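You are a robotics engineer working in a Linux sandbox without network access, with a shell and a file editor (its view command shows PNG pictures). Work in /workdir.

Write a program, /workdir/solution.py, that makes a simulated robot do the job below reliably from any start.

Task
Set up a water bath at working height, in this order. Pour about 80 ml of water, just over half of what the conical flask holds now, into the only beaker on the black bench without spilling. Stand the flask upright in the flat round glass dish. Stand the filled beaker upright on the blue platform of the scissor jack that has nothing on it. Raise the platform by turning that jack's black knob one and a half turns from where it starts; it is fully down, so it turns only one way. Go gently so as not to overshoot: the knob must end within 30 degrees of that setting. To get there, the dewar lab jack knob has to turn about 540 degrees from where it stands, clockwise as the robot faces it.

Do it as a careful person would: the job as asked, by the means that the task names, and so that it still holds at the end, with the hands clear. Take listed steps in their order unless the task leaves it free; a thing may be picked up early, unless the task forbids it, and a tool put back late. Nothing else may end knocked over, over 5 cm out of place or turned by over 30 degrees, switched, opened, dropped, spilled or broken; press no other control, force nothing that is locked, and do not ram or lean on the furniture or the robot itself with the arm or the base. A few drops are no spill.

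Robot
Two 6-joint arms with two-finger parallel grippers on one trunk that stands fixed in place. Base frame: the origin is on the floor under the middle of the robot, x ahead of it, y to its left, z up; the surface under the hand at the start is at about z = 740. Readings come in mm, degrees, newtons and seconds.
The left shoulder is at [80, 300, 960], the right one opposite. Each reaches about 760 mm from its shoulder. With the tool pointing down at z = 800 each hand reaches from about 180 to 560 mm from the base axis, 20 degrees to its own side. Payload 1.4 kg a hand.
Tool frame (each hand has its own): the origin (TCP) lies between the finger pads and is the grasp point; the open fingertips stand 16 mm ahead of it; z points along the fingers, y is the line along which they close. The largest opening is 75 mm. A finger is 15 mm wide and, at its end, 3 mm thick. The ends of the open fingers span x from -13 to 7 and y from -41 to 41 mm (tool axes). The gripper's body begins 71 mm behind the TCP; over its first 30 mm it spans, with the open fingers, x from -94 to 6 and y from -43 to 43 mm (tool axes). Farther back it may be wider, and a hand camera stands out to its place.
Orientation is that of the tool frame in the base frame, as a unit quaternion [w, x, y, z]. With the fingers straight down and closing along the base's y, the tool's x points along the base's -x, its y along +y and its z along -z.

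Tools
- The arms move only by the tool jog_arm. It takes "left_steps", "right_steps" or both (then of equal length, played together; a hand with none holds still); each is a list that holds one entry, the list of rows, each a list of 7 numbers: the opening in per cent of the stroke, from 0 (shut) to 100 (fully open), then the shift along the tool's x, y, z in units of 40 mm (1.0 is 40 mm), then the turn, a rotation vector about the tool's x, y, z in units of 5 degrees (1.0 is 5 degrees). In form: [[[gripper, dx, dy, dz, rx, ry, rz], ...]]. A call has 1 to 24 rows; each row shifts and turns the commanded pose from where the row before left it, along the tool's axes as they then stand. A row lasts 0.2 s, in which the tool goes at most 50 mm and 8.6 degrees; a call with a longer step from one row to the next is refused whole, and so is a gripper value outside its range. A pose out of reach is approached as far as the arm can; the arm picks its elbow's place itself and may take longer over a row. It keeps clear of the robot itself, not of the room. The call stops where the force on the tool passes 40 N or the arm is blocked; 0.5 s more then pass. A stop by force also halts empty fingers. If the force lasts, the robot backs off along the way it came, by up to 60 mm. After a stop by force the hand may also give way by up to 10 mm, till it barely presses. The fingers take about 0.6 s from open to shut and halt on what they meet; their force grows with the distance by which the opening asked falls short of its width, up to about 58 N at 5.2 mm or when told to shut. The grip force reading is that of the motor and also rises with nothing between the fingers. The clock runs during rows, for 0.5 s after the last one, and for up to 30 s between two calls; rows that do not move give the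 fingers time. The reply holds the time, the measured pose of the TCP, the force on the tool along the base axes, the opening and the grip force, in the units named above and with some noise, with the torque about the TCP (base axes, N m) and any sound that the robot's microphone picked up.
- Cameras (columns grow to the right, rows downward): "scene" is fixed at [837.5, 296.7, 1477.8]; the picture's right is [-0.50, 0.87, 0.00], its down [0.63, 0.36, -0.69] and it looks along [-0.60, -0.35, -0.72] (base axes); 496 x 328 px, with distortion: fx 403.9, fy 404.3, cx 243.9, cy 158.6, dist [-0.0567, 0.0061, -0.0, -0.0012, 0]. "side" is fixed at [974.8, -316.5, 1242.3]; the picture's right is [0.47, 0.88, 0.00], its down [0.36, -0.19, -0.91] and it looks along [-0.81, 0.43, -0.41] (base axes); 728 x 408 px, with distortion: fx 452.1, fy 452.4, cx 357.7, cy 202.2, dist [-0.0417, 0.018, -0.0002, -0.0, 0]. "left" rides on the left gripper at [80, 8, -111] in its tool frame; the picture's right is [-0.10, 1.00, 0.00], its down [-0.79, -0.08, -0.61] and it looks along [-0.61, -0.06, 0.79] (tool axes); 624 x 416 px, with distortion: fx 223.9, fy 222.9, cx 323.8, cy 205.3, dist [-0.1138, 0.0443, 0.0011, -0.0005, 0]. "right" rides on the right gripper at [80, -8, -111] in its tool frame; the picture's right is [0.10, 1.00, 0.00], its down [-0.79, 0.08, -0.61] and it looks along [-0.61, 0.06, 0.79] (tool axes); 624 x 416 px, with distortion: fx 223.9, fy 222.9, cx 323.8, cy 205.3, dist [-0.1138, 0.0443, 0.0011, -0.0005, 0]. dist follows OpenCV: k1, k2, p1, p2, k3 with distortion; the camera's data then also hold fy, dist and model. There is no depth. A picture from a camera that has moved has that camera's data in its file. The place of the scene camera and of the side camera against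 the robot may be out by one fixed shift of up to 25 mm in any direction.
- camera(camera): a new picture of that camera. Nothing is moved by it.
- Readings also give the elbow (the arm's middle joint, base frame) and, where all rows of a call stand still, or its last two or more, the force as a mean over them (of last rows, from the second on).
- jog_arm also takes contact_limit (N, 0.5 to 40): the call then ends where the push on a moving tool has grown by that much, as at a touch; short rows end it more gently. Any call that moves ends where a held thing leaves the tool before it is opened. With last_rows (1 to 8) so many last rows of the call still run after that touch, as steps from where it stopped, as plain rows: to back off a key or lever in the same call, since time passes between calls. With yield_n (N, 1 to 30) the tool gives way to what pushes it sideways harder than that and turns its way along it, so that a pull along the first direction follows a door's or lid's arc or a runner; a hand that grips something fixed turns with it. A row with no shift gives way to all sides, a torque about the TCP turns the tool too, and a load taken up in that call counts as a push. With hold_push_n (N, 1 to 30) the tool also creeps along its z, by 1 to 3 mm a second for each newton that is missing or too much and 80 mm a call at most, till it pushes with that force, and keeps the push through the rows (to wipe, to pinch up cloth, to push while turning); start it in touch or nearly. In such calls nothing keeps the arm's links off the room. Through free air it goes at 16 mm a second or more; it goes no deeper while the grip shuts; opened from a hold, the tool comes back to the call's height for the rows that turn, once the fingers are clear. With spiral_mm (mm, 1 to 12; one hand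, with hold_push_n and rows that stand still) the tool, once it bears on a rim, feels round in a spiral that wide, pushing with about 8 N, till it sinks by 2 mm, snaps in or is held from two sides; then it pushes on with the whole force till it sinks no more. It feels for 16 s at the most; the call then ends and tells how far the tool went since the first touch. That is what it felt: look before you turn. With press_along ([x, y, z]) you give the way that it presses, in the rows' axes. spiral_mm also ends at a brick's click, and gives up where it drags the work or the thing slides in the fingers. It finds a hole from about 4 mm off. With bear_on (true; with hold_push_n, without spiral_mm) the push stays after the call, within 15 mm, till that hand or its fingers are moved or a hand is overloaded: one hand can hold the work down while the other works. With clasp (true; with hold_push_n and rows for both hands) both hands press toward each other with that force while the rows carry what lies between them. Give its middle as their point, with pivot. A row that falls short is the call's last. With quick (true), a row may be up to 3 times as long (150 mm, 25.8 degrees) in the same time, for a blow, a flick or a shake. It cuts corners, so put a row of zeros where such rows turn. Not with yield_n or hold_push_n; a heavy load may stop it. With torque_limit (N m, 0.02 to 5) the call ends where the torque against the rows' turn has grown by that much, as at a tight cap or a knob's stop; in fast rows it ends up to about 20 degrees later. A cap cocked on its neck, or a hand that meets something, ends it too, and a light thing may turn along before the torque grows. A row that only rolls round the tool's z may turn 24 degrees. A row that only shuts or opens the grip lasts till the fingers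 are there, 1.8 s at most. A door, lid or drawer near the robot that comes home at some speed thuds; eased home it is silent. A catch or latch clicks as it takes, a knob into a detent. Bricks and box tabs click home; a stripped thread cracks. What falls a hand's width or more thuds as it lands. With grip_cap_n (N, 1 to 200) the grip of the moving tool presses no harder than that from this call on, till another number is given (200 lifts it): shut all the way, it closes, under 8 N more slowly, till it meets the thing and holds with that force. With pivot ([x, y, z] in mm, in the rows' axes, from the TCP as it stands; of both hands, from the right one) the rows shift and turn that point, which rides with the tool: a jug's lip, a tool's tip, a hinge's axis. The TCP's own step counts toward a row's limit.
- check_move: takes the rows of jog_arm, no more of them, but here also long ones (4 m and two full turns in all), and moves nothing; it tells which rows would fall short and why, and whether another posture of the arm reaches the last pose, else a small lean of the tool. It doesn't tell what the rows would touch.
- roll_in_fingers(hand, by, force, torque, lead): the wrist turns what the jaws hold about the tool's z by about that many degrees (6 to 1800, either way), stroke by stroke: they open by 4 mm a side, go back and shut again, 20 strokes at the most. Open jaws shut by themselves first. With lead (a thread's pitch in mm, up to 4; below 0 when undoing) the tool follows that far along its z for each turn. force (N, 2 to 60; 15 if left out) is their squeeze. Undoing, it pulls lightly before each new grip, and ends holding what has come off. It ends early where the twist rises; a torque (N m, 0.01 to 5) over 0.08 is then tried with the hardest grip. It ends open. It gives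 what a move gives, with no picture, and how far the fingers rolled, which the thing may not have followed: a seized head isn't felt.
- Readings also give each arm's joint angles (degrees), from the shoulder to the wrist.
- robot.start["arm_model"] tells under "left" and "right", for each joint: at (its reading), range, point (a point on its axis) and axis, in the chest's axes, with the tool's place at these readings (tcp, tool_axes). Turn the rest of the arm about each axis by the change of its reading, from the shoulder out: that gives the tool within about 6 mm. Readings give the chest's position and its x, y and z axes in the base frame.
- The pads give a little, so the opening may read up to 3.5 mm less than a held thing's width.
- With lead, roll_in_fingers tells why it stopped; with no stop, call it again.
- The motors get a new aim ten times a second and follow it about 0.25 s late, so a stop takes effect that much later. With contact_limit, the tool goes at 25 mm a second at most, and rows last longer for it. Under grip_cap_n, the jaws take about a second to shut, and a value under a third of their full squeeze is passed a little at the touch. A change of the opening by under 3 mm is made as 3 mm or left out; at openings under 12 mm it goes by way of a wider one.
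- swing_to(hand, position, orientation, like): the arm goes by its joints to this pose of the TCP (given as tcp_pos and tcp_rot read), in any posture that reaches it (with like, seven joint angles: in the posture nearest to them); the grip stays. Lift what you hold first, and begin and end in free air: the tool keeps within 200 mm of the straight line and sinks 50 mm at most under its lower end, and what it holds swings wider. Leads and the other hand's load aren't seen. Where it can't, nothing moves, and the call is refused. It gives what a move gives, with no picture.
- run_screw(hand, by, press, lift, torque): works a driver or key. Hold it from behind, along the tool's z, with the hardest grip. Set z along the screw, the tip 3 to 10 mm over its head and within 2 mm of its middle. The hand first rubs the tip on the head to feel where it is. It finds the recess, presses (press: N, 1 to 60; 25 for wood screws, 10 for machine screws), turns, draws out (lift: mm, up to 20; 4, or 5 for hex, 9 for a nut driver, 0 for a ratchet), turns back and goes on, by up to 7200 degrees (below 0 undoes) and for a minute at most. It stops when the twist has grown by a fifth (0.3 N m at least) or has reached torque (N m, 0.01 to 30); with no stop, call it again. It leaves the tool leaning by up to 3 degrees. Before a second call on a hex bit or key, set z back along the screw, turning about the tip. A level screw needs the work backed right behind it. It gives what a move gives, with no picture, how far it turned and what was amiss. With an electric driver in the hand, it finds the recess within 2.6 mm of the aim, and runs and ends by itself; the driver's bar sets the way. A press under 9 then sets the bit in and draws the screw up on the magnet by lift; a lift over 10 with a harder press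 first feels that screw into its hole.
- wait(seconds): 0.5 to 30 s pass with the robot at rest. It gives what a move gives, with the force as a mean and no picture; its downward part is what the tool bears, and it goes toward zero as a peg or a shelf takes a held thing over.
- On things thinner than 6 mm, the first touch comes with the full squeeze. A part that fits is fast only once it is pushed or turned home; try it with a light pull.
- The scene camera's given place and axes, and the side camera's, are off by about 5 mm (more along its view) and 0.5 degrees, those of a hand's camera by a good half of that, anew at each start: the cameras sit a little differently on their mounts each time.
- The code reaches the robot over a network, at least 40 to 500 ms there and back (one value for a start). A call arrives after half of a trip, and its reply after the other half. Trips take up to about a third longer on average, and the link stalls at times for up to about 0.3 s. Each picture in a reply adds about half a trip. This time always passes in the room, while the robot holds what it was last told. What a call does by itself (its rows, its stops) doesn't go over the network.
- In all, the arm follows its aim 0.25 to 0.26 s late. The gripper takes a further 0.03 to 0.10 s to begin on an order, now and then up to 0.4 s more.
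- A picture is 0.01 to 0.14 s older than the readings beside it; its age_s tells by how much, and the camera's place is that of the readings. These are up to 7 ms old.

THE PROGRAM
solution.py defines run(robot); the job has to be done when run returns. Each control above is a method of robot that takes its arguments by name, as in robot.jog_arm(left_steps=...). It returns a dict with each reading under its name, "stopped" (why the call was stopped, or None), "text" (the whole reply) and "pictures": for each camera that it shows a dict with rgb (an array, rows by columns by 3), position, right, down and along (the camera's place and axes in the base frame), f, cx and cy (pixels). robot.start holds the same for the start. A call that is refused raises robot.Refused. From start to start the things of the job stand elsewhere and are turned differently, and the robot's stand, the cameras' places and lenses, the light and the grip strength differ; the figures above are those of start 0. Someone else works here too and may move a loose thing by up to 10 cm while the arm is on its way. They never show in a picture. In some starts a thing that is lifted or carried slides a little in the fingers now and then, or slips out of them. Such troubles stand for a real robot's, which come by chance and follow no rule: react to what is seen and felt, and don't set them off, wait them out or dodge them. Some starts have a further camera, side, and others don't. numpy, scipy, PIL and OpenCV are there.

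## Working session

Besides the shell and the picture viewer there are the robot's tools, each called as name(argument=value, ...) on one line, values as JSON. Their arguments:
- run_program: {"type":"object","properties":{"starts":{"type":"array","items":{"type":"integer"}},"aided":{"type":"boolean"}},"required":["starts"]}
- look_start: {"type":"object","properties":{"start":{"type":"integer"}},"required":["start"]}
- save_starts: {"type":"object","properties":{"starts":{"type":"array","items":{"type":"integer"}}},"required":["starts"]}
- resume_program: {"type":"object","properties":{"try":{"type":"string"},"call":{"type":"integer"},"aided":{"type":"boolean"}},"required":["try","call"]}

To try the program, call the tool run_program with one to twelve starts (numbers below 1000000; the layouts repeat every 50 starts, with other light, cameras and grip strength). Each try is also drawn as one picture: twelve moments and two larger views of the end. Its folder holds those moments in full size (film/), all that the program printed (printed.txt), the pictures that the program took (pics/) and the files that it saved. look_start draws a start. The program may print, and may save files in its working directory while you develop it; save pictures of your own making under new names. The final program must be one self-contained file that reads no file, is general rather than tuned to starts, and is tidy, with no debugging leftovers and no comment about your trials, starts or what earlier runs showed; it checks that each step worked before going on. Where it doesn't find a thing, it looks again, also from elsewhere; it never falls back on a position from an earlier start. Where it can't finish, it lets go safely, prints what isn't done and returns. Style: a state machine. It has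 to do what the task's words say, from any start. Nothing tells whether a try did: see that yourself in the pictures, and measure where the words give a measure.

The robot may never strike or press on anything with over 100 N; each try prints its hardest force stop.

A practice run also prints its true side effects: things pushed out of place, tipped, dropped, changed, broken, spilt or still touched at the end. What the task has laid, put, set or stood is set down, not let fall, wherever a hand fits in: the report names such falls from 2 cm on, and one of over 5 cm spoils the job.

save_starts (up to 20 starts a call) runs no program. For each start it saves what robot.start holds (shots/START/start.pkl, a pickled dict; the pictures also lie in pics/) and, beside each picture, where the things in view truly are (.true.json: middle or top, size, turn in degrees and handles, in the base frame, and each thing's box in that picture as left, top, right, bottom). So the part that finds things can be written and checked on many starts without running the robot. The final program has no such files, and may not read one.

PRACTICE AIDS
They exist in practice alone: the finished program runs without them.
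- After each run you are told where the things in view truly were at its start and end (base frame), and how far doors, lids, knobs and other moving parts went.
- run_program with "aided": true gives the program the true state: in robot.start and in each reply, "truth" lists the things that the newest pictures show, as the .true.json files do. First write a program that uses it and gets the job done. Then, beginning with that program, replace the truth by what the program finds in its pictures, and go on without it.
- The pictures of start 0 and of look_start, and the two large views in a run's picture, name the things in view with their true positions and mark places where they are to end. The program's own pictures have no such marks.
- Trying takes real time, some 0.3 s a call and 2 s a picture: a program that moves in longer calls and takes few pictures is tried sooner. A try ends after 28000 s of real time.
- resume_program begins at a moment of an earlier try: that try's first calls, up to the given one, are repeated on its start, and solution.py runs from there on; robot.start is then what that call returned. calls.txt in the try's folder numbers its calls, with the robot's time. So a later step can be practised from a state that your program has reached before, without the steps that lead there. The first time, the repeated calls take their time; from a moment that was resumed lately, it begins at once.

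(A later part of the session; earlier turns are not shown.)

```bash
cd /workdir && ls && cat build.sh && wc -l src/*.py && diff -rq src dev/src_056
```

```text
__pycache__
build.sh
dev
mont.py
pics
runs
shots
solution.py
src
start0
summ.py
v
#!/bin/bash
# build.sh [experiment]   (no arg = final; 'log' = full job with logging)
cd /workdir
if [ -n "$1" ]; then cat src/p[1-9]*.py dev/devlib.py dev/trace.py dev/$1.py > solution.py; else cat src/p*.py > solution.py; fi
python3 -m py_compile solution.py
  177 src/p1_geom.py
  296 src/p2_cal.py
  145 src/p3_glass.py
   26 src/p4_knob.py
  192 src/p5_arm.py
  126 src/p6_plan.py
  265 src/p7_rig.py
  241 src/p8_hands.py
  473 src/p9_job.py
 1941 total
```

```bash
cd /workdir && cat src/p1_geom.py src/p2_cal.py
```

```text
"""Sets up a water bath: pours 80 ml into the beaker, stands the flask in the dish and the beaker on the jack,
and raises the jack by one and a half turns of its knob.

Both arms are first calibrated against the edges of the jack's platform, and all else is found with the hand cameras.
Lengths are in mm and angles in degrees; a pose is a pair of a position and a matrix of axes, in the base frame.
"""

import copy
import itertools

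import cv2
import numpy as np
from scipy import ndimage
from scipy.optimize import least_squares
from scipy.spatial.transform import Rotation

DEG = np.pi / 180
UP = np.array([0.0, 0.0, 1.0])
BENCH = 740.0


# ---------------------------------------------------------------- geometry

def unit(v):
    v = np.asarray(v, float)
    return v / np.linalg.norm(v, axis=-1, keepdims=True)


def turn(vector):
    """Rotation matrix of a rotation vector in degrees."""
    return cv2.Rodrigues(np.asarray(vector, float) * DEG)[0]


def turn_of(matrix):
    """Rotation vector, in degrees, of a rotation matrix."""
    return Rotation.from_matrix(matrix).as_rotvec() / DEG


def rot_x(a):
    c, s = np.cos(a * DEG), np.sin(a * DEG)
    return np.array([[1, 0, 0], [0, c, -s], [0, s, c]])


def rot_y(a):
    c, s = np.cos(a * DEG), np.sin(a * DEG)
    return np.array([[c, 0, s], [0, 1, 0], [-s, 0, c]])


def rot_z(a):
    c, s = np.cos(a * DEG), np.sin(a * DEG)
    return np.array([[c, -s, 0], [s, c, 0], [0, 0, 1]])


def heading(a):
    return np.array([np.cos(a * DEG), np.sin(a * DEG), 0.0])


def azimuth(v):
    return np.arctan2(v[1], v[0]) / DEG


def wrap(a, period=360.0):
    return (a + period / 2) % period - period / 2


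def at_height(p, z):
    return np.array([p[0], p[1], z], float)


def apart(a, b):
    return np.linalg.norm((a - b)[:2])


def tool_axes(az, dip, roll=0.0):
    """Tool whose fingers head to `az`, `dip` degrees below level, with the camera beneath at roll 0."""
    return rot_z(az) @ rot_y(90 + dip) @ rot_z(roll)


def compose(a, b):
    return a[0] + a[1] @ b[0], a[1] @ b[1]


def invert(a):
    return -a[1].T @ a[0], a[1].T


def moved(pose, shift):
    return pose[0] + shift, pose[1]


def balls_at(balls, pose):
    return np.c_[balls[:, :3] @ pose[1].T + pose[0], balls[:, 3]]


def between(a, b, step, angle):
    """Poses from a (left out) to b on a straight line, at most `step` mm and `angle` degrees apart."""
    w = turn_of(a[1].T @ b[1])
    n = int(max(1, np.ceil(np.linalg.norm(b[0] - a[0]) / step), np.ceil(np.linalg.norm(w) / angle)))
    return [(a[0] + (b[0] - a[0]) * k / n, a[1] @ turn(w * k / n)) for k in range(1, n + 1)]


def smooth(stations, step, angle):
    """Poses along a chain of straight lines, evenly paced but easing in and out."""
    lengths = [max(np.linalg.norm(b[0] - a[0]) / step, np.linalg.norm(turn_of(a[1].T @ b[1])) / angle, 1e-6)
               for a, b in zip(stations, stations[1:])]
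    gone = np.r_[0, np.cumsum(lengths)]
    n = int(np.ceil(gone[-1])) + 3
    pace = np.cumsum(np.minimum(np.minimum(np.arange(1, n + 1), np.arange(n, 0, -1)), 4))
    poses = []
    for t in np.interp(pace / pace[-1] * gone[-1], gone, np.arange(len(gone))):
        i = min(int(t), len(lengths) - 1)
        (p, R), (p1, R1) = stations[i:i + 2]
        poses.append((p + (p1 - p) * (t - i), R @ turn(turn_of(R.T @ R1) * (t - i))))
    return poses


# ---------------------------------------------------------------- the arms' kinematics

SIDE = {"left": 1, "right": -1}
JOINT_LOW = np.array([-148.0, -88, 2, -88, 2, -118])
JOINT_HIGH = np.array([173.0, 118, 175, 88, 178, 118])
UPPER_ARM, FOREARM, WRIST_LINK = 264.0, np.array([-60.0, 0, 245]), 74.0
STRETCHED_ELBOW = np.arctan2(-FOREARM[0], FOREARM[2]) / DEG
WRIST_TO_TCP = np.array([44.0, 0, 166.3])
CAMERA_PLACE = {h: np.array([80.0, 8 * s, -111]) for h, s in SIDE.items()}
CAMERA_AXES = {h: unit([[-0.098 * s, 0.995, 0], [-0.787, -0.077 * s, -0.612], [-0.609, -0.06 * s, 0.791]]).T
               for h, s in SIDE.items()}


def arm_root(hand):
    return np.array([60.0, 300 * SIDE[hand], 960])


def chain(hand, q):
    """Shoulder, elbow, the two wrist points and the TCP, and the tool's axes."""
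    m = -SIDE[hand]
    R = rot_z(m * q[0])
    points = [arm_root(hand) + 20 * R[:, 0]]
    for angle, link in zip(q[1:4], (UPPER_ARM * UP, FOREARM, WRIST_LINK * UP)):
        R = R @ rot_y(angle)
        points.append(points[-1] + R @ link)
    R = R @ rot_x(m * (q[4] - 90)) @ rot_z(m * q[5])
    return np.array(points + [points[-1] + R @ WRIST_TO_TCP]), R


def forward(hand, q):
    points, R = chain(hand, q)
    return points[-1], R


def inverse(hand, pose):
    """Joint angles (elbow up) for a pose, whatever their limits; the stretched arm just beyond its reach, then None."""
    p, R = pose
    m = -SIDE[hand]
    w = p - R @ WRIST_TO_TCP - arm_root(hand)
    base = azimuth(w)
    M = rot_z(-base) @ R
    yaw, pitch = -np.arcsin(np.clip(M[1, 2], -1, 1)), np.arctan2(M[0, 2], M[2, 2])
    roll = azimuth(((rot_y(pitch / DEG) @ rot_x(yaw / DEG)).T @ M)[:, 0])
    r = np.hypot(w[0], w[1]) - 20 - WRIST_LINK * np.sin(pitch)
    z = w[2] - WRIST_LINK * np.cos(pitch)
    fore = np.linalg.norm(FOREARM)
    cosine = (r * r + z * z - UPPER_ARM ** 2 - fore ** 2) / (2 * UPPER_ARM * fore)
    if not -1 < cosine < 1.12:
        return None
    bend = np.arccos(min(cosine, 0.99))
    shoulder = np.arctan2(r, z) - np.arctan2(fore * np.sin(bend), UPPER_ARM + fore * cosine)
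    elbow = bend + STRETCHED_ELBOW * DEG
    return np.array([m * base, shoulder / DEG, elbow / DEG, wrap((pitch - shoulder - elbow) / DEG),
                     90 + m * yaw / DEG, m * roll])


def joint_margin(q):
    """Degrees left to the nearest joint limit, or mm to the end of the arm's reach."""
    if q is None:
        return -90.0
    return min((q - JOINT_LOW).min(), (JOINT_HIGH - q).min(), ((q[2] - STRETCHED_ELBOW) / 7.1) ** 2 - 1.3)


# ---------------------------------------------------------------- pictures

class View:
    """A picture with its camera model. `p` and `R` are the best estimate of where the camera stood."""

    def __init__(self, name, picture):
        self.name = name
        self.rgb = np.asarray(picture["rgb"])
        u, _, v = np.linalg.svd(np.array([picture["right"], picture["down"], picture["along"]], float).T)
        self.p, self.R = np.array(picture["position"], float), u @ v
        self.given = (self.p, self.R)
        self.f = np.array([picture["f"], picture.get("fy", picture["f"])], float)
        self.centre = np.array([picture["cx"], picture["cy"]], float)
        self.dist = np.array(picture.get("dist", np.zeros(5)), float)
        self.free = np.ones(self.rgb.shape[:2], bool)
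        self.joints, self.slack, self.jack_marks = None, np.zeros(6), None
        self.layers = {}

    def shifted(self, x):
        other = copy.copy(self)
        other.p, other.R = self.p + x[:3], turn(x[3:]) @ self.R
        return other

    def distortion(self, x, y):
        k1, k2, p1, p2, k3 = self.dist
        r2 = np.minimum(x * x + y * y, 9.0)
        return (1 + r2 * (k1 + r2 * (k2 + r2 * k3)),
                2 * p1 * x * y + p2 * (r2 + 2 * x * x), p1 * (r2 + 2 * y * y) + 2 * p2 * x * y)

    def project(self, points):
        c = (np.asarray(points, float) - self.p) @ self.R
        z = np.maximum(c[..., 2], 1e-3)
        x, y = np.clip(c[..., 0] / z, -9, 9), np.clip(c[..., 1] / z, -9, 9)
        g, dx, dy = self.distortion(x, y)
        return np.stack([x * g + dx, y * g + dy], -1) * self.f + self.centre

    def local_rays(self, uv):
        t = (np.asarray(uv, float) - self.centre) / self.f
        x, y = t[..., 0], t[..., 1]
        for _ in range(20):
            g, dx, dy = self.distortion(x, y)
            x, y = (x + (t[..., 0] - dx) / g) / 2, (y + (t[..., 1] - dy) / g) / 2
        return unit(np.stack([x, y, np.ones_like(x)], -1))

    def shows(self, uv):
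        """Which of these pixels lie in the picture and are not masked."""
        h, w = self.free.shape
        inside = (uv[..., 0] > 2) & (uv[..., 0] < w - 3) & (uv[..., 1] > 2) & (uv[..., 1] < h - 3)
        return inside & self.free[np.clip(uv[..., 1], 0, h - 1).astype(int), np.clip(uv[..., 0], 0, w - 1).astype(int)]

    def hide(self, pixels):
        """Masks the convex hull of these pixels."""
        mask = np.zeros(self.free.shape, np.uint8)
        cv2.fillConvexPoly(mask, cv2.convexHull(np.clip(pixels, -2000, 2000).astype(np.int32)), 1)
        self.free = self.free & (cv2.dilate(mask, np.ones((9, 9), np.uint8)) == 0)

    def hide_hand(self, opening):
        """Masks the fingers and the gripper's body, drawn from their outline in the tool's axes."""
        local = copy.copy(self)
        local.p, local.R = CAMERA_PLACE[self.name], CAMERA_AXES[self.name]
        g = opening / 2
        parts = [[(x, s * y, z) for x, y, z in ((8, g, 17), (-14, g, 17), (8, g + 4, 17), (8, g, -70),
                                               (8, g + 31, -56), (8, g + 31, -70), (-45, g, -56), (-45, g + 31, -56))]
                 for s in (1, -1)]
        parts.append([(x, y, z) for x in (-60, -5) for y in (-50, 50) for z in (-60, -130)])
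        for part in parts:
            corners = np.array(part, float)
            mix = np.linspace(0, 1, 7)[:, None, None, None]
            self.hide(local.project((corners[:, None] * mix + corners[None] * (1 - mix)).reshape(-1, 3)))

    def layer(self, name):
        if name not in self.layers:
            rgb = cv2.GaussianBlur(self.rgb.astype(np.float32), (0, 0), 0.7)
            self.layers.update(blue=rgb[..., 2], blueness=rgb[..., 2] - rgb[..., 0],
                               paint=((rgb[..., 2] - rgb[..., 0] > 0.36 * rgb[..., 2] + 4)
                                      & (rgb[..., 2] - rgb[..., 1] > 0.17 * rgb[..., 2] + 2)).astype(np.float32),
                               grey=np.sqrt(rgb.mean(2) + 8))
        return self.layers[name]

    def grain(self, blur):
        """Per pixel, as complex numbers of size 1 where distinct: the lines' doubled direction, and the way to the light."""
        if blur not in self.layers:
            grey = self.layer("grey")
            slope = cv2.Scharr(grey, -1, 1, 0) + 1j * cv2.Scharr(grey, -1, 0, 1)
            energy = ndimage.gaussian_filter(abs(slope) ** 2, blur)
            energy += 4 * np.percentile(energy[self.free], 25) + 1e-3
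            self.layers[blur] = (ndimage.gaussian_filter(-slope ** 2, blur) / energy,
                                 ndimage.gaussian_filter(slope, blur) / np.sqrt(energy))
        return self.layers[blur]


def sample(image, uv):
    return ndimage.map_coordinates(image, [uv[..., 1], uv[..., 0]], order=1, mode="nearest")


def plan_grid(centre, half, cell, z):
    """Points of a level square at height z; rows run along x and columns along y."""
    s = np.arange(-half, half + cell / 2, cell)
    x, y = np.meshgrid(centre[0] + s, centre[1] + s, indexing="ij")
    return np.stack([x, y, np.full_like(x, z)], -1)


# ---------------------------------------------------------------- the jack, and the arms' calibration against it

PLATE_HALF = np.array([91.5, 98.4])
PLATE_TOP, FOOT_TOP = BENCH + 56, BENCH + 3.5


class Jack:
    """The jack's place. Its own x points from the knob into the jack, its y to the left, and z is the base's."""

    def __init__(self, x, y, yaw):
        self.origin, self.yaw, self.R = np.array([x, y, 0.0]), yaw, rot_z(yaw)

    def to_base(self, points):
        return np.asarray(points, float) @ self.R.T + self.origin

    def to_own(self, points):
        return (np.asarray(points, float) - self.origin) @ self.R

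    def edges(self, eye):
        """Ends of the four edges of the platform and the four of the foot, as their outline is seen from `eye`."""
        corners = np.array([[-1, -1], [1, -1], [1, 1], [-1, 1]]) * PLATE_HALF
        outward = np.array([[0, -1], [1, 0], [0, 1], [-1, 0]])
        near = ((self.to_own(eye)[:2] - corners) * outward).sum(1) > 0
        z = np.r_[PLATE_TOP - 1.0 * near, np.where(near, BENCH, FOOT_TOP)]
        ends = [self.to_base(np.c_[np.tile(c, (2, 1)), z]) for c in (corners, np.roll(corners, -1, 0))]
        return ends[0], ends[1], np.c_[np.tile(outward, (2, 1)), np.zeros(8)] @ self.R.T

    def covers(self, eye, points, z, margin):
        """Whether the sight lines to these points cross the plate at height z."""
        hit = eye + (points - eye) * ((z - eye[2]) / (points[:, 2] - eye[2]))[:, None]
        return (abs(self.to_own(hit)[:, :2]) < PLATE_HALF + margin).all(1)

    def marks(self, view, reach, count=32):
        """Finds the plates' edges within `reach` pixels of where they are expected: (edge numbers, rays)."""
        a, b, outward = self.edges(view.p)
        edge = np.repeat(np.arange(8), count)
        points = a[edge] + (b - a)[edge] * np.tile(np.linspace(0.04, 0.96, count), 8)[:, None]
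        margin = 3 + reach
        backed = (edge < 4) & self.covers(view.p, points, FOOT_TOP, margin)
        good = ~((edge >= 4) & self.covers(view.p, points, PLATE_TOP, margin)) & ~(backed & (reach > 4))
        uv = view.project(points)
        along = view.project(points + unit(b - a)[edge]) - uv
        normal = unit(np.c_[-along[:, 1], along[:, 0]] + 1e-9)
        normal *= -np.sign(((view.project(points + outward[edge]) - uv) * normal).sum(1))[:, None]
        steps = np.arange(-reach, reach + 0.01, 0.25)
        line = uv[:, None] + normal[:, None] * steps[:, None]
        rise = sample(view.layer("blueness"), line + normal[:, None]) - sample(view.layer("blueness"), line - normal[:, None])
        best = rise.argmax(1)
        found = line[np.arange(len(edge)), best]
        good &= (rise.max(1) > 7) & (best > 0) & (best < len(steps) - 1) & view.shows(found)
        good &= sample(view.layer("paint"), found + 3 * normal) > 0.5
        return edge[good], view.local_rays(found[good])

    def misfit(self, view, marks):
        """Distances in pixels between found marks and the edges."""
        a, b, _ = self.edges(view.p)
        return (marks[1] @ view.R.T * unit(np.cross(a - view.p, b - view.p))[marks[0]]).sum(1) * view.f[0]


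def find_platform(views, centre, half):
    """Best match of the platform's rectangle to the blue paint in these views: (Jack, share that is blue)."""
    cell = 4.0
    grid = plan_grid(centre, half, cell, PLATE_TOP)
    blue, seen = np.zeros(grid.shape[:2], np.float32), np.zeros(grid.shape[:2], np.float32)
    for view in views:
        uv = view.project(grid)
        shown, paint = view.shows(uv), sample(view.layer("paint"), uv)
        weight = shown * (1.0 if view.name in SIDE else 0.2 + 0.5 * paint)
        blue += weight * paint
        seen += weight
    vote = ((2 * blue - seen) / (seen + 0.3)).astype(np.float32)
    offsets = plan_grid((0, 0), 160, cell, 0)
    best = (-np.inf,)
    for yaw in np.arange(-88.0, 90, 2):
        beyond = (abs(offsets @ rot_z(yaw))[..., :2] - PLATE_HALF).max(-1)
        inside = (beyond < 0).astype(np.float32)
        score = cv2.filter2D(vote, -1, inside - ((beyond >= 0) & (beyond < 16)), borderType=cv2.BORDER_CONSTANT)
        i = np.unravel_index(score.argmax(), score.shape)
        if score[i] > best[0]:
            best = (score[i], i, yaw, inside)
    _, i, yaw, inside = best
    share = cv2.filter2D((vote > 0).astype(np.float32), -1, inside / inside.sum(), borderType=cv2.BORDER_CONSTANT)[i]
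    return Jack(grid[i][0], grid[i][1], yaw), float(share)


class Calibration:
    """Where the hands and their cameras truly are, fitted to the jack's edges in all pictures so far.

    Per arm: six joint offsets, a shift and turn of its root, and a shift and turn of the camera on its mount.
    Each picture has a little slack of its own on top of that.
    """

    SPREAD = np.r_[0.7, 0.7, 0.7, 2.2, 2.2, 2.2, 5, 3, 2, 0.3, 0.4, 0.3, 2, 2, 2, 0.3, 0.3, 0.3]
    SLACK = np.r_[0.7, 0.7, 0.7, 0.13, 0.13, 0.13]

    def __init__(self, jack=None):
        self.errors = {hand: np.zeros(18) for hand in SIDE}
        self.jack, self.views = jack, []

    def merit(self):
        """How many marks in all its views the fit explains."""
        return sum((abs(self.jack.misfit(view, view.jack_marks)) < 1).sum() for view in self.views)

    def true_chain(self, hand, q, e=None):
        """The arm's points and the tool's axes at these joint readings, with its errors as fitted or as given."""
        e = self.errors[hand] if e is None else e
        (points, R), tilt = chain(hand, q + e[:6]), turn(e[9:12])
        return arm_root(hand) + e[6:9] + (points - arm_root(hand)) @ tilt.T, tilt @ R

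    def true_pose(self, hand, q, e=None):
        points, R = self.true_chain(hand, q, e)
        return points[-1], R

    def joints_for(self, hand, pose):
        """The joint readings at which the tool truly has this pose, or None."""
        e = self.errors[hand]
        tilt = turn(e[9:12])
        q = inverse(hand, (arm_root(hand) + tilt.T @ (pose[0] - arm_root(hand) - e[6:9]), tilt.T @ pose[1]))
        return None if q is None else q - e[:6]

    def camera_pose(self, view, e):
        p0, R0 = forward(view.name, view.joints)
        p, R = self.true_pose(view.name, view.joints, e)
        return p + R @ (R0.T @ (view.given[0] - p0) + e[12:15]), R @ turn(e[15:18]) @ R0.T @ view.given[1]

    def place(self, view):
        p, R = self.camera_pose(view, self.errors[view.name])
        view.p, view.R = p + view.slack[:3], turn(view.slack[3:]) @ R

    def lock_on(self, view, jack, spread):
        """Aligns one view by itself with the jack, from several first guesses; keeps the marks if they fit."""
        best = (0, None)
        guesses = [(0, 0, 0)] + ([] if spread < 1 else [(3, 0, 0), (-3, 0, 0), (0, 3, 0), (0, -3, 0)])
        prior = spread * np.r_[6, 6, 6, 3, 3, 3]
        for guess in guesses:
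            x = np.r_[0, 0, 0, view.R @ np.array(guess, float)]
            for reach in (r for r in (24, 12, 6, 3, 2.5) if r <= 24 * spread):
                marks = jack.marks(view.shifted(x), reach)
                if len(marks[0]) < 20:
                    break
                x = least_squares(lambda y: np.r_[jack.misfit(view.shifted(y), marks), y / prior], x,
                                  loss="soft_l1" if reach > 20 else "cauchy", f_scale=reach / 5, max_nfev=12).x
            else:
                close = abs(jack.misfit(view.shifted(x), marks)) < 1.0
                merit = close.sum() - 2 * np.sum((x / prior) ** 2)
                if merit > best[0] and (np.bincount(marks[0][close] % 4, minlength=4) >= 6).sum() >= 2:
                    best = (merit, (marks[0][close], marks[1][close]))
        view.jack_marks = best[1] if best[0] >= 25 else None
        return view.jack_marks is not None

    def add(self, view, spread):
        """Places a new view, and learns from it if it shows the jack."""
        self.place(view)
        if self.jack is not None and self.lock_on(view, self.jack, spread):
            kept = copy.copy(view)
            kept.rgb, kept.free, kept.layers = None, None, {}
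            self.views.append(kept)
            self.solve()
            view.p, view.R, view.slack = kept.p, kept.R, kept.slack

    def solve(self, rounds=4):
        first = {"left": 3, "right": 21}
        for _ in range(rounds):
            n = 39 + 6 * len(self.views)
            weight = 1 / np.r_[1e3, 1e3, 1e3, self.SPREAD, self.SPREAD, np.tile(self.SLACK, len(self.views))] ** 2
            state = np.concatenate([np.zeros(3), self.errors["left"], self.errors["right"]] + [v.slack for v in self.views])
            for k, view in enumerate(self.views):
                weight[39 + 6 * k:45 + 6 * k] /= 1 + np.sum((view.slack / self.SLACK) ** 2) / 15
            normal, pull = np.diag(weight), -weight * state
            for k, view in enumerate(self.views):
                e, jack = self.errors[view.name], self.jack
                r = jack.misfit(view, view.jack_marks)
                by_pose = np.array([jack.misfit(view.shifted(d), view.jack_marks) - r for d in np.eye(6) * 0.01]).T / 0.01
                by_jack = np.array([Jack(*(np.r_[jack.origin[:2], jack.yaw] + d)).misfit(view, view.jack_marks) - r
                                    for d in np.eye(3) * 0.01]).T / 0.01
                if "sensitivity" not in view.layers:
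                    p0, R0 = self.camera_pose(view, e)
                    view.layers["sensitivity"] = np.array([np.r_[p - p0, turn_of(R @ R0.T)] for p, R in (
                        self.camera_pose(view, e + d) for d in np.eye(18) * 0.01)]).T / 0.01
                J = np.zeros((len(r), n))
                J[:, :3], J[:, 39 + 6 * k:45 + 6 * k] = by_jack, by_pose
                J[:, first[view.name]:first[view.name] + 18] = by_pose @ view.layers["sensitivity"]
                w = 1 / 0.6 ** 2 / (1 + (r / max(0.6, 1.5 * np.median(abs(r)))) ** 2)
                normal += J.T @ (J * w[:, None])
                pull -= J.T @ (r * w)
            step = np.linalg.solve(normal, pull)
            self.jack = Jack(*(np.r_[self.jack.origin[:2], self.jack.yaw] + step[:3]))
            for hand, i in first.items():
                self.errors[hand] = self.errors[hand] + step[i:i + 18]
            for k, view in enumerate(self.views):
                view.slack = view.slack + step[39 + 6 * k:45 + 6 * k]
                self.place(view)
```

```bash
cd /workdir && cat src/p3_glass.py src/p4_knob.py src/p5_arm.py
```

```text
# ---------------------------------------------------------------- glassware

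class Glass:
    """A round glass thing.

    `foot`, if any, is the ring (radius, height) whose near half stands out bright against the bench, `rings` are seen
    over `span` degrees from their nearest point, `walls` are the straight runs (r0, z0, r1, z1) of its outline, and
    `posts` (radius, top) enclose it.
    """

    def __init__(self, name, foot, rings, walls, posts, threshold, span=(0, 360)):
        self.name, self.foot, self.walls, self.posts, self.threshold = name, foot, walls, posts, threshold
        self.radius, self.height = max(posts)[0], posts[-1][1]
        near_half = [(*foot, a) for a in np.linspace(-75, 75, 24)] if foot else []
        self.on_foot = np.s_[:, :len(near_half)]
        self.arcs = np.array(near_half + [(r, z, a + 9 * i) for i, (r, z) in enumerate(rings)
                                          for a in np.linspace(*span, int(0.8 * r), endpoint=False)]).T
        self.wall = np.array([(r0 + (r1 - r0) * t, z0 + (z1 - z0) * t, (r1 - r0) / (z1 - z0), side)
                              for r0, z0, r1, z1 in walls for t in np.linspace(0, 1, int((z1 - z0) / 7))
                              for side in (1, -1)]).reshape(-1, 4).T

    def outline(self, eyes):
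        """Points and directions of its visible lines, foot first, in its own axes, for each of these eye points."""
        facing = np.arctan2(eyes[:, 1:2], eyes[:, :1])
        r, z, a = self.arcs
        a = facing + a * DEG
        arcs = np.stack([r * np.cos(a), r * np.sin(a), z + 0 * a, -np.sin(a), np.cos(a), 0 * a], -1)
        r, z, slope, side = self.wall
        a = facing + side * np.arccos(np.clip((r + slope * (eyes[:, 2:] - z)) / np.hypot(eyes[:, :1], eyes[:, 1:2]), -1, 1))
        walls = np.stack([r * np.cos(a), r * np.sin(a), z + 0 * a, slope * np.cos(a), slope * np.sin(a), 1 + 0 * a], -1)
        lines = np.concatenate([arcs, walls], 1)
        return lines[..., :3], lines[..., 3:]

    def hide_in(self, view, pose):
        """Masks the thing in a picture, so that it is not taken for another."""
        place, axes = pose
        view.hide(view.project(self.outline((view.p - place)[None] @ axes)[0][0] @ axes.T + place))

    def balls(self):
        """Balls (x, y, z, radius) that cover it, in its own axes."""
        return np.array([(*((r - 12) * heading(a) + z * UP), 12) for (r, _), z in zip(self.posts, (12, 42, 78, 132))
                         for a in range(0, 360, 45)])

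    def match(self, views, places, blur, axes=np.eye(3)):
        """How well the pictures show the thing with its foot at each of these places: about 0 (not at all) to 1."""
        total, count = np.zeros(len(places)), np.zeros(len(places))
        for view in views:
            points, tangents = self.outline((view.p - places) @ axes)
            points = points @ axes.T + places[:, None]
            uv = view.project(points)
            along = view.project(points + tangents @ axes.T) - uv
            along = np.exp(1j * np.arctan2(along[..., 1], along[..., 0]))
            lines, steps = view.grain(blur)
            fit = (sample(lines, uv) / along ** 2).real
            fit[self.on_foot] += (1j * sample(steps, uv[self.on_foot]) / along[self.on_foot]).real
            shown = view.shows(uv)
            total += (fit * shown).sum(1)
            count += shown.sum(1)
        return total / np.maximum(count, 0.75 * points.shape[1] * np.sqrt(len(views)))

    def refine(self, views, place, axes=np.eye(3)):
        for half, cell in ((4.0, 1.0), (1.0, 0.25)):
            places = plan_grid(place, half, cell, place[2]).reshape(-1, 3)
            score = self.match(views, places, 0.8, axes)
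            place = places[score.argmax()]
        return place, float(score.max())

    def search(self, views, places, axes=np.eye(3)):
        """The best of these places for the thing, refined: (place, match)."""
        score = np.concatenate([self.match(views, part, 1.6, axes) for part in np.array_split(places, len(places) // 2000 + 1)])
        found = []
        for _ in range(3):
            peak = places[score.argmax()]
            found.append(self.refine(views, peak, axes))
            score[np.linalg.norm(places - peak, axis=1) < 9] = -1
        return max(found, key=lambda f: f[1])

    def fit_lean(self, views, place):
        """How the thing stands near a place: (match, its foot, its lean as a rotation vector)."""
        best = (0.0, place, np.zeros(3))
        for half, cell, steepest, step, blur in ((15.0, 3.0, 15, 3, 1.6), (3.0, 1.0, 2, 1, 0.8)):
            places, fits = plan_grid(best[1], half, cell, place[2]).reshape(-1, 3), []
            for lean in plan_grid(best[2], steepest, step, 0).reshape(-1, 3):
                score = self.match(views, places, blur, turn(lean))
                fits.append((float(score.max()), places[score.argmax()], lean))
            best = max(fits, key=lambda fit: fit[0])
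        return best


FLASK = Glass("flask", (41.3, 4.3), ((17, 145),), ((41.2, 6, 20.5, 86), (15.7, 106, 16.2, 139)),
              ((42, 30), (35, 60), (28, 100), (19, 146)), 0.8)
BEAKER = Glass("beaker", (33.8, 3.8), ((34.6, 95.8),), ((33.9, 8, 34.1, 90),), ((35, 30), (35, 60), (38, 96)), 0.62)
DISH = Glass("dish", (43.2, 3), ((43, 2.5), (43.2, 15)), (), ((45, 15),), 0.56)
HELD_FLASK = Glass("flask", FLASK.foot, ((17.3, 144.5), (17.3, 145.5), (17.3, 146.5)), FLASK.walls, FLASK.posts, 0.8)
FAR_LIP = Glass("flask", None, ((17, 145),), (), FLASK.posts, 0.15, span=(120, 250))


def fit_in_hand(thing, view, tool, grasp, pivots, slides, asides, blur):
    """The best match for a held thing, among these turns about the pads and shifts up its axis and aside: (match, grasp)."""
    shifted = grasp[0] + np.array([slide * grasp[1][:, 2] + (0, aside, 0) for slide in slides for aside in asides])
    fits = []
    for pivot in pivots:
        places, axes = shifted @ rot_y(pivot).T, rot_y(pivot) @ grasp[1]
        score = thing.match([view], tool[0] + places @ tool[1].T, blur, tool[1] @ axes)
        fits.append((float(score.max()), (places[score.argmax()], axes)))
    return max(fits, key=lambda fit: fit[0])


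class LevelGauge:
    """Reads the beaker's content from the far edge of the water's surface, against pictures taken before the pour.

    Where the water has risen the far wall looks lighter or darker than it did; drops above it show only as thin streaks.
    """

    HEIGHTS = np.arange(-3, 62, 0.25)
    INNER_RADIUS = 33.3
    ML_PER_MM = np.pi * INNER_RADIUS ** 2 / 1000
    CONTRAST = 30.0  # grey levels; a greater change is the glare of a lamp on the water

    def __init__(self, views, place, held):
        self.place, self.held, self.floor = place, held, 3.5
        self.before = np.mean([self.wall(view) for view in views], axis=0)
        if not held:
            fading = -np.median(ndimage.gaussian_filter1d(self.before, 4, axis=0, order=1), axis=1)
            self.floor = self.HEIGHTS[np.where((self.HEIGHTS > 0) & (self.HEIGHTS < 6), fading, -np.inf).argmax()]

    def wall(self, view):
        """The far wall's brightness by height and direction."""
        around = np.array([heading(azimuth(self.place - view.p) + a) for a in np.linspace(-55, 55, 45)])
        uv = view.project(self.place + self.INNER_RADIUS * around + self.HEIGHTS[:, None, None] * UP)
        return sample(view.rgb.astype(np.float32).mean(2) + 2, uv)

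    def millilitres(self, view):
        wall = self.wall(view)
        dry, above = self.HEIGHTS > 42, self.HEIGHTS > self.floor + self.held / self.ML_PER_MM + 1.5
        exposure = np.median((wall / self.before)[dry])
        change = np.percentile(abs(ndimage.gaussian_filter(wall / exposure - self.before, (2, 1))), 30, axis=1)
        change -= np.median(change[dry])
        plateau = min(change[above & ~dry].max(initial=0), self.CONTRAST)
        if plateau < 0.13 * np.percentile(self.before, 30):
            return self.held
        wet = np.minimum(change / plateau, 0.8) - 0.4
        return self.ML_PER_MM * (self.HEIGHTS[above][np.cumsum(wet[above]).argmax()] - self.floor)


# ---------------------------------------------------------------- the knob

KNOB_X, KNOB_Z, KNOB_RISE = -125.5, BENCH + 28, 6.7 / 540
KNOB_FACE, LOBES = -133.0, 7


def lobe_phase(view, jack, height):
    """Fits the dark star of the knob's face: (a lobe's angle clockwise from straight up, match from 0 to 1)."""
    cell, half = 0.5, 36.0
    face = plan_grid((0, 0), half, cell, 0)
    right, up = face[..., 0], face[..., 1]
    grey = sample(view.layer("grey"), view.project(jack.to_base(np.stack([KNOB_FACE + 0 * up, -right, height + up], -1))))
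    radius, angle = np.hypot(right, up), np.arctan2(right, up)
    dark = np.percentile(grey[radius < 20], 40)
    light = np.clip((grey - dark) / (0.25 * dark), 0, 1).astype(np.float32)
    inner, best = slice(12, -12), (0.0, -1.0)
    for phase in np.arange(0, 360 / LOBES, 1.0):
        beyond = (radius - 22 - 2 * np.cos(LOBES * (angle - phase * DEG)))[inner, inner]
        edge = (beyond * np.exp(-(beyond / 3) ** 2)).astype(np.float32)
        edge = np.maximum(edge, 0) / edge[edge > 0].sum() - np.minimum(edge, 0) / edge[edge < 0].sum()
        match = float(cv2.matchTemplate(light, edge, cv2.TM_CCORR).max())
        if match > best[1]:
            best = (phase, match)
    return best


# ---------------------------------------------------------------- moving an arm

class Trouble(Exception):
    """A step did not work."""


class Arm:
    """Moves one hand to true poses, allowing for the calibration and for the lag and sag of its soft joints."""

    STIFFNESS = np.array([80.0, 80, 80, 10, 10, 10])

    def __init__(self, robot, hand, calibration):
        self.robot, self.hand, self.calibration = robot, hand, calibration
        self.opening = 100.0
        self.sag, self.direction = np.zeros(6), np.zeros(6)
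        self.thing, self.grasp, self.taken_from, self.mass, self.held_width = None, None, None, 0.0, 0.0
        self.read(robot.start)
        self.command, self.target, self.in_step = self.reading, self.q, False

    def read(self, reply):
        w, x, y, z = reply[self.hand + "_tcp_rot"]
        self.reading = (np.array(reply[self.hand + "_tcp_pos"], float), Rotation.from_quat([x, y, z, w]).as_matrix())
        self.q = np.delete(np.array(reply[self.hand + "_joint angles"], float), 2)
        self.width = float(reply[self.hand + "_grip_width"])

    @property
    def pose(self):
        """Where the tool truly is."""
        p0, R0 = forward(self.hand, self.q)
        p, R = self.calibration.true_pose(self.hand, self.q)
        return p + R @ R0.T @ (self.reading[0] - p0), R @ R0.T @ self.reading[1]

    @property
    def load_pose(self):
        """Where the held thing truly is."""
        return compose(self.pose, self.grasp)

    @property
    def load_balls(self):
        return None if self.thing is None else balls_at(self.thing.balls(), self.grasp)

    @property
    def holds(self):
        """Whether the thing that was taken still keeps the fingers apart."""
        return self.thing is not None and self.width > max(self.held_width - 7, 0.75 * self.opening + 0.8)

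    @property
    def aim(self):
        """The true pose that the tool was last sent to."""
        return self.calibration.true_pose(self.hand, self.target)

    def joints(self, pose):
        q = self.calibration.joints_for(self.hand, pose)
        if joint_margin(q) < -6:
            raise Trouble("a pose is out of the %s arm's reach" % self.hand)
        return np.clip(q, JOINT_LOW + 1, JOINT_HIGH - 1)

    def lag(self, q):
        """Degrees by which friction holds each joint back; the shoulder's grows with the reach."""
        reach = np.hypot(*(forward(self.hand, q)[0] - arm_root(self.hand))[:2])
        return np.array([0.18, max(0.2, (reach - 90) / 480), 0.42, 0.27, 0.25, 0.27])

    def droop(self, q):
        """Degrees by which the load pulls each joint off its command."""
        if not self.mass:
            return np.zeros(6)
        centre = (self.grasp[0] + 45 * self.grasp[1][:, 2], np.eye(3))
        heights = np.array([compose(forward(self.hand, q + d), centre)[0][2] for d in np.vstack([np.zeros(6), np.eye(6)])])
        return -9.81e-3 * self.mass * (heights[1:] - heights[0]) / DEG ** 2 / self.STIFFNESS

    def _command_for(self, q):
        moving = abs(q - self.target) > 0.04
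        self.direction = np.where(moving, np.sign(q - self.target), self.direction)
        self.target = q
        command = q + self.sag + self.lag(q) * self.direction - self.droop(q)
        return forward(self.hand, np.clip(command, JOINT_LOW + 0.3, JOINT_HIGH - 0.3))

    def _send(self, commands):
        """Plays commanded poses as rows, rounded as the robot rounds them. Returns why it stopped, or None."""
        rows = []
        for command in commands:
            for pose in between(self.command, command, 48, 8.4):
                shift, axes = compose(invert(self.command), pose)
                shift, twist = shift.round(1), turn_of(axes).round(2)
                rows.append([self.opening, *(shift / 40), *(twist / 5)])
                self.command = compose(self.command, (shift, turn(twist)))
        for k in range(0, len(rows), 24):
            steps = [[[float(x) for x in row] for row in rows[k:k + 24]]]
            reply = self.robot.jog_arm(**{self.hand + "_steps": steps})
            self.read(reply)
            stop = reply["stopped"] or ("out of reach" if "hand out of reach" in reply["text"] else None)
            if stop:
                self.command, self.target, self.direction = self.reading, self.q, np.zeros(6)
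                self.in_step = False
                return stop
        return None

    def regain_step(self):
        """At first and after a stop the commanded pose is known only roughly; an absolute move makes it exact."""
        if self.in_step:
            return
        x, y, z, w = Rotation.from_matrix(self.command[1]).as_quat()
        try:
            reply = self.robot.swing_to(hand=self.hand, position=self.command[0].tolist(), orientation=[w, x, y, z],
                                        like=np.insert(self.q, 2, 0).tolist())
        except self.robot.Refused:
            return
        self.read(reply)
        self.in_step = not reply["stopped"]

    def lead(self, poses):
        """One row for each true pose."""
        stop = self.follow_joints([self.joints(pose) for pose in poses])
        if stop:
            raise Trouble("the %s arm was stopped: %s" % (self.hand, stop))

    def follow_joints(self, path):
        return self._send([self._command_for(q) for q in path])

    def move(self, pose, step=20.0, angle=5.0):
        """Straight line to a true pose."""
        self.lead(smooth([self.aim, pose], step, angle))

    def rest(self):
        self._send([self.command] * 2)

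    def bear(self, mass):
        """Takes up a weight (kg), or hands it over to what the thing stands on, without moving the tool."""
        commands, sag = [], self.sag
        for share, self.mass in zip(np.linspace(1, 0, 6), np.linspace(self.mass, mass, 6)):
            self.sag, self.direction = sag * share, self.direction * share
            commands.append(self._command_for(self.target))
        self._send(commands[1:])

    def relax(self):
        """Stops pressing and bearing: commands the pose that the tool has."""
        self.sag, self.direction, self.mass = np.zeros(6), np.zeros(6), 0.0
        self.target = self.joints(self.pose)
        self._send(between(self.command, self._command_for(self.target), 3, 1))

    def grip(self, width):
        self.opening = float(np.clip(width / 0.75, 0, 100))
        self.rest()

    def feel_load(self):
        """Whether the held thing has slid down to its lip, which parts the fingers; the grasp follows it."""
        if not self.holds:
            raise Trouble("the %s has slipped out" % self.thing.name)
        slid, self.held_width = self.width > self.held_width + 1.2, self.width
        if slid:
            to_lip = self.thing.height - 3 - invert(self.grasp)[0][2]
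            self.grasp = moved(self.grasp, -to_lip * self.grasp[1][:, 2])
        return slid

    def convey(self, poses):
        """Leads the held thing along in short legs, so that a slide is felt before the thing runs into anything."""
        for k in range(0, len(poses), 3):
            self.lead(poses[k:k + 3])
            if self.feel_load():
                raise Trouble("the %s has slid in the fingers" % self.thing.name)

    def settle(self, tolerance=2.0, tries=2):
        """Works the joints through their friction until the tool is at its aim, within so many mm and degrees."""
        pose = self.aim
        goal = self.joints(pose)
        for _ in range(tries):
            p, R = self.pose
            if np.linalg.norm(p - pose[0]) + np.linalg.norm(turn_of(R.T @ pose[1])) < tolerance:
                return
            miss = goal - self.joints(self.pose)
            wanted = abs(miss) > 0.06
            self.sag = self.sag + wanted * (miss - (goal - self.target))
            self.direction = np.where(wanted, np.sign(miss), self.direction)
            self.target = np.where(wanted, goal, self.target)
            self._send([self._command_for(self.target)] * 2)

    def glance(self):
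        """A picture from the hand's camera, placed by the calibration as it stands."""
        view = View(self.hand, self.robot.camera(camera=self.hand)["pictures"][self.hand])
        view.joints = self.q
        view.hide_hand(self.width)
        self.calibration.place(view)
        return view

    def look(self, spread=0.3):
        """A picture taken at rest; where it shows the jack, it also improves the calibration."""
        self.rest()
        view = self.glance()
        self.calibration.add(view, spread)
        return view
```

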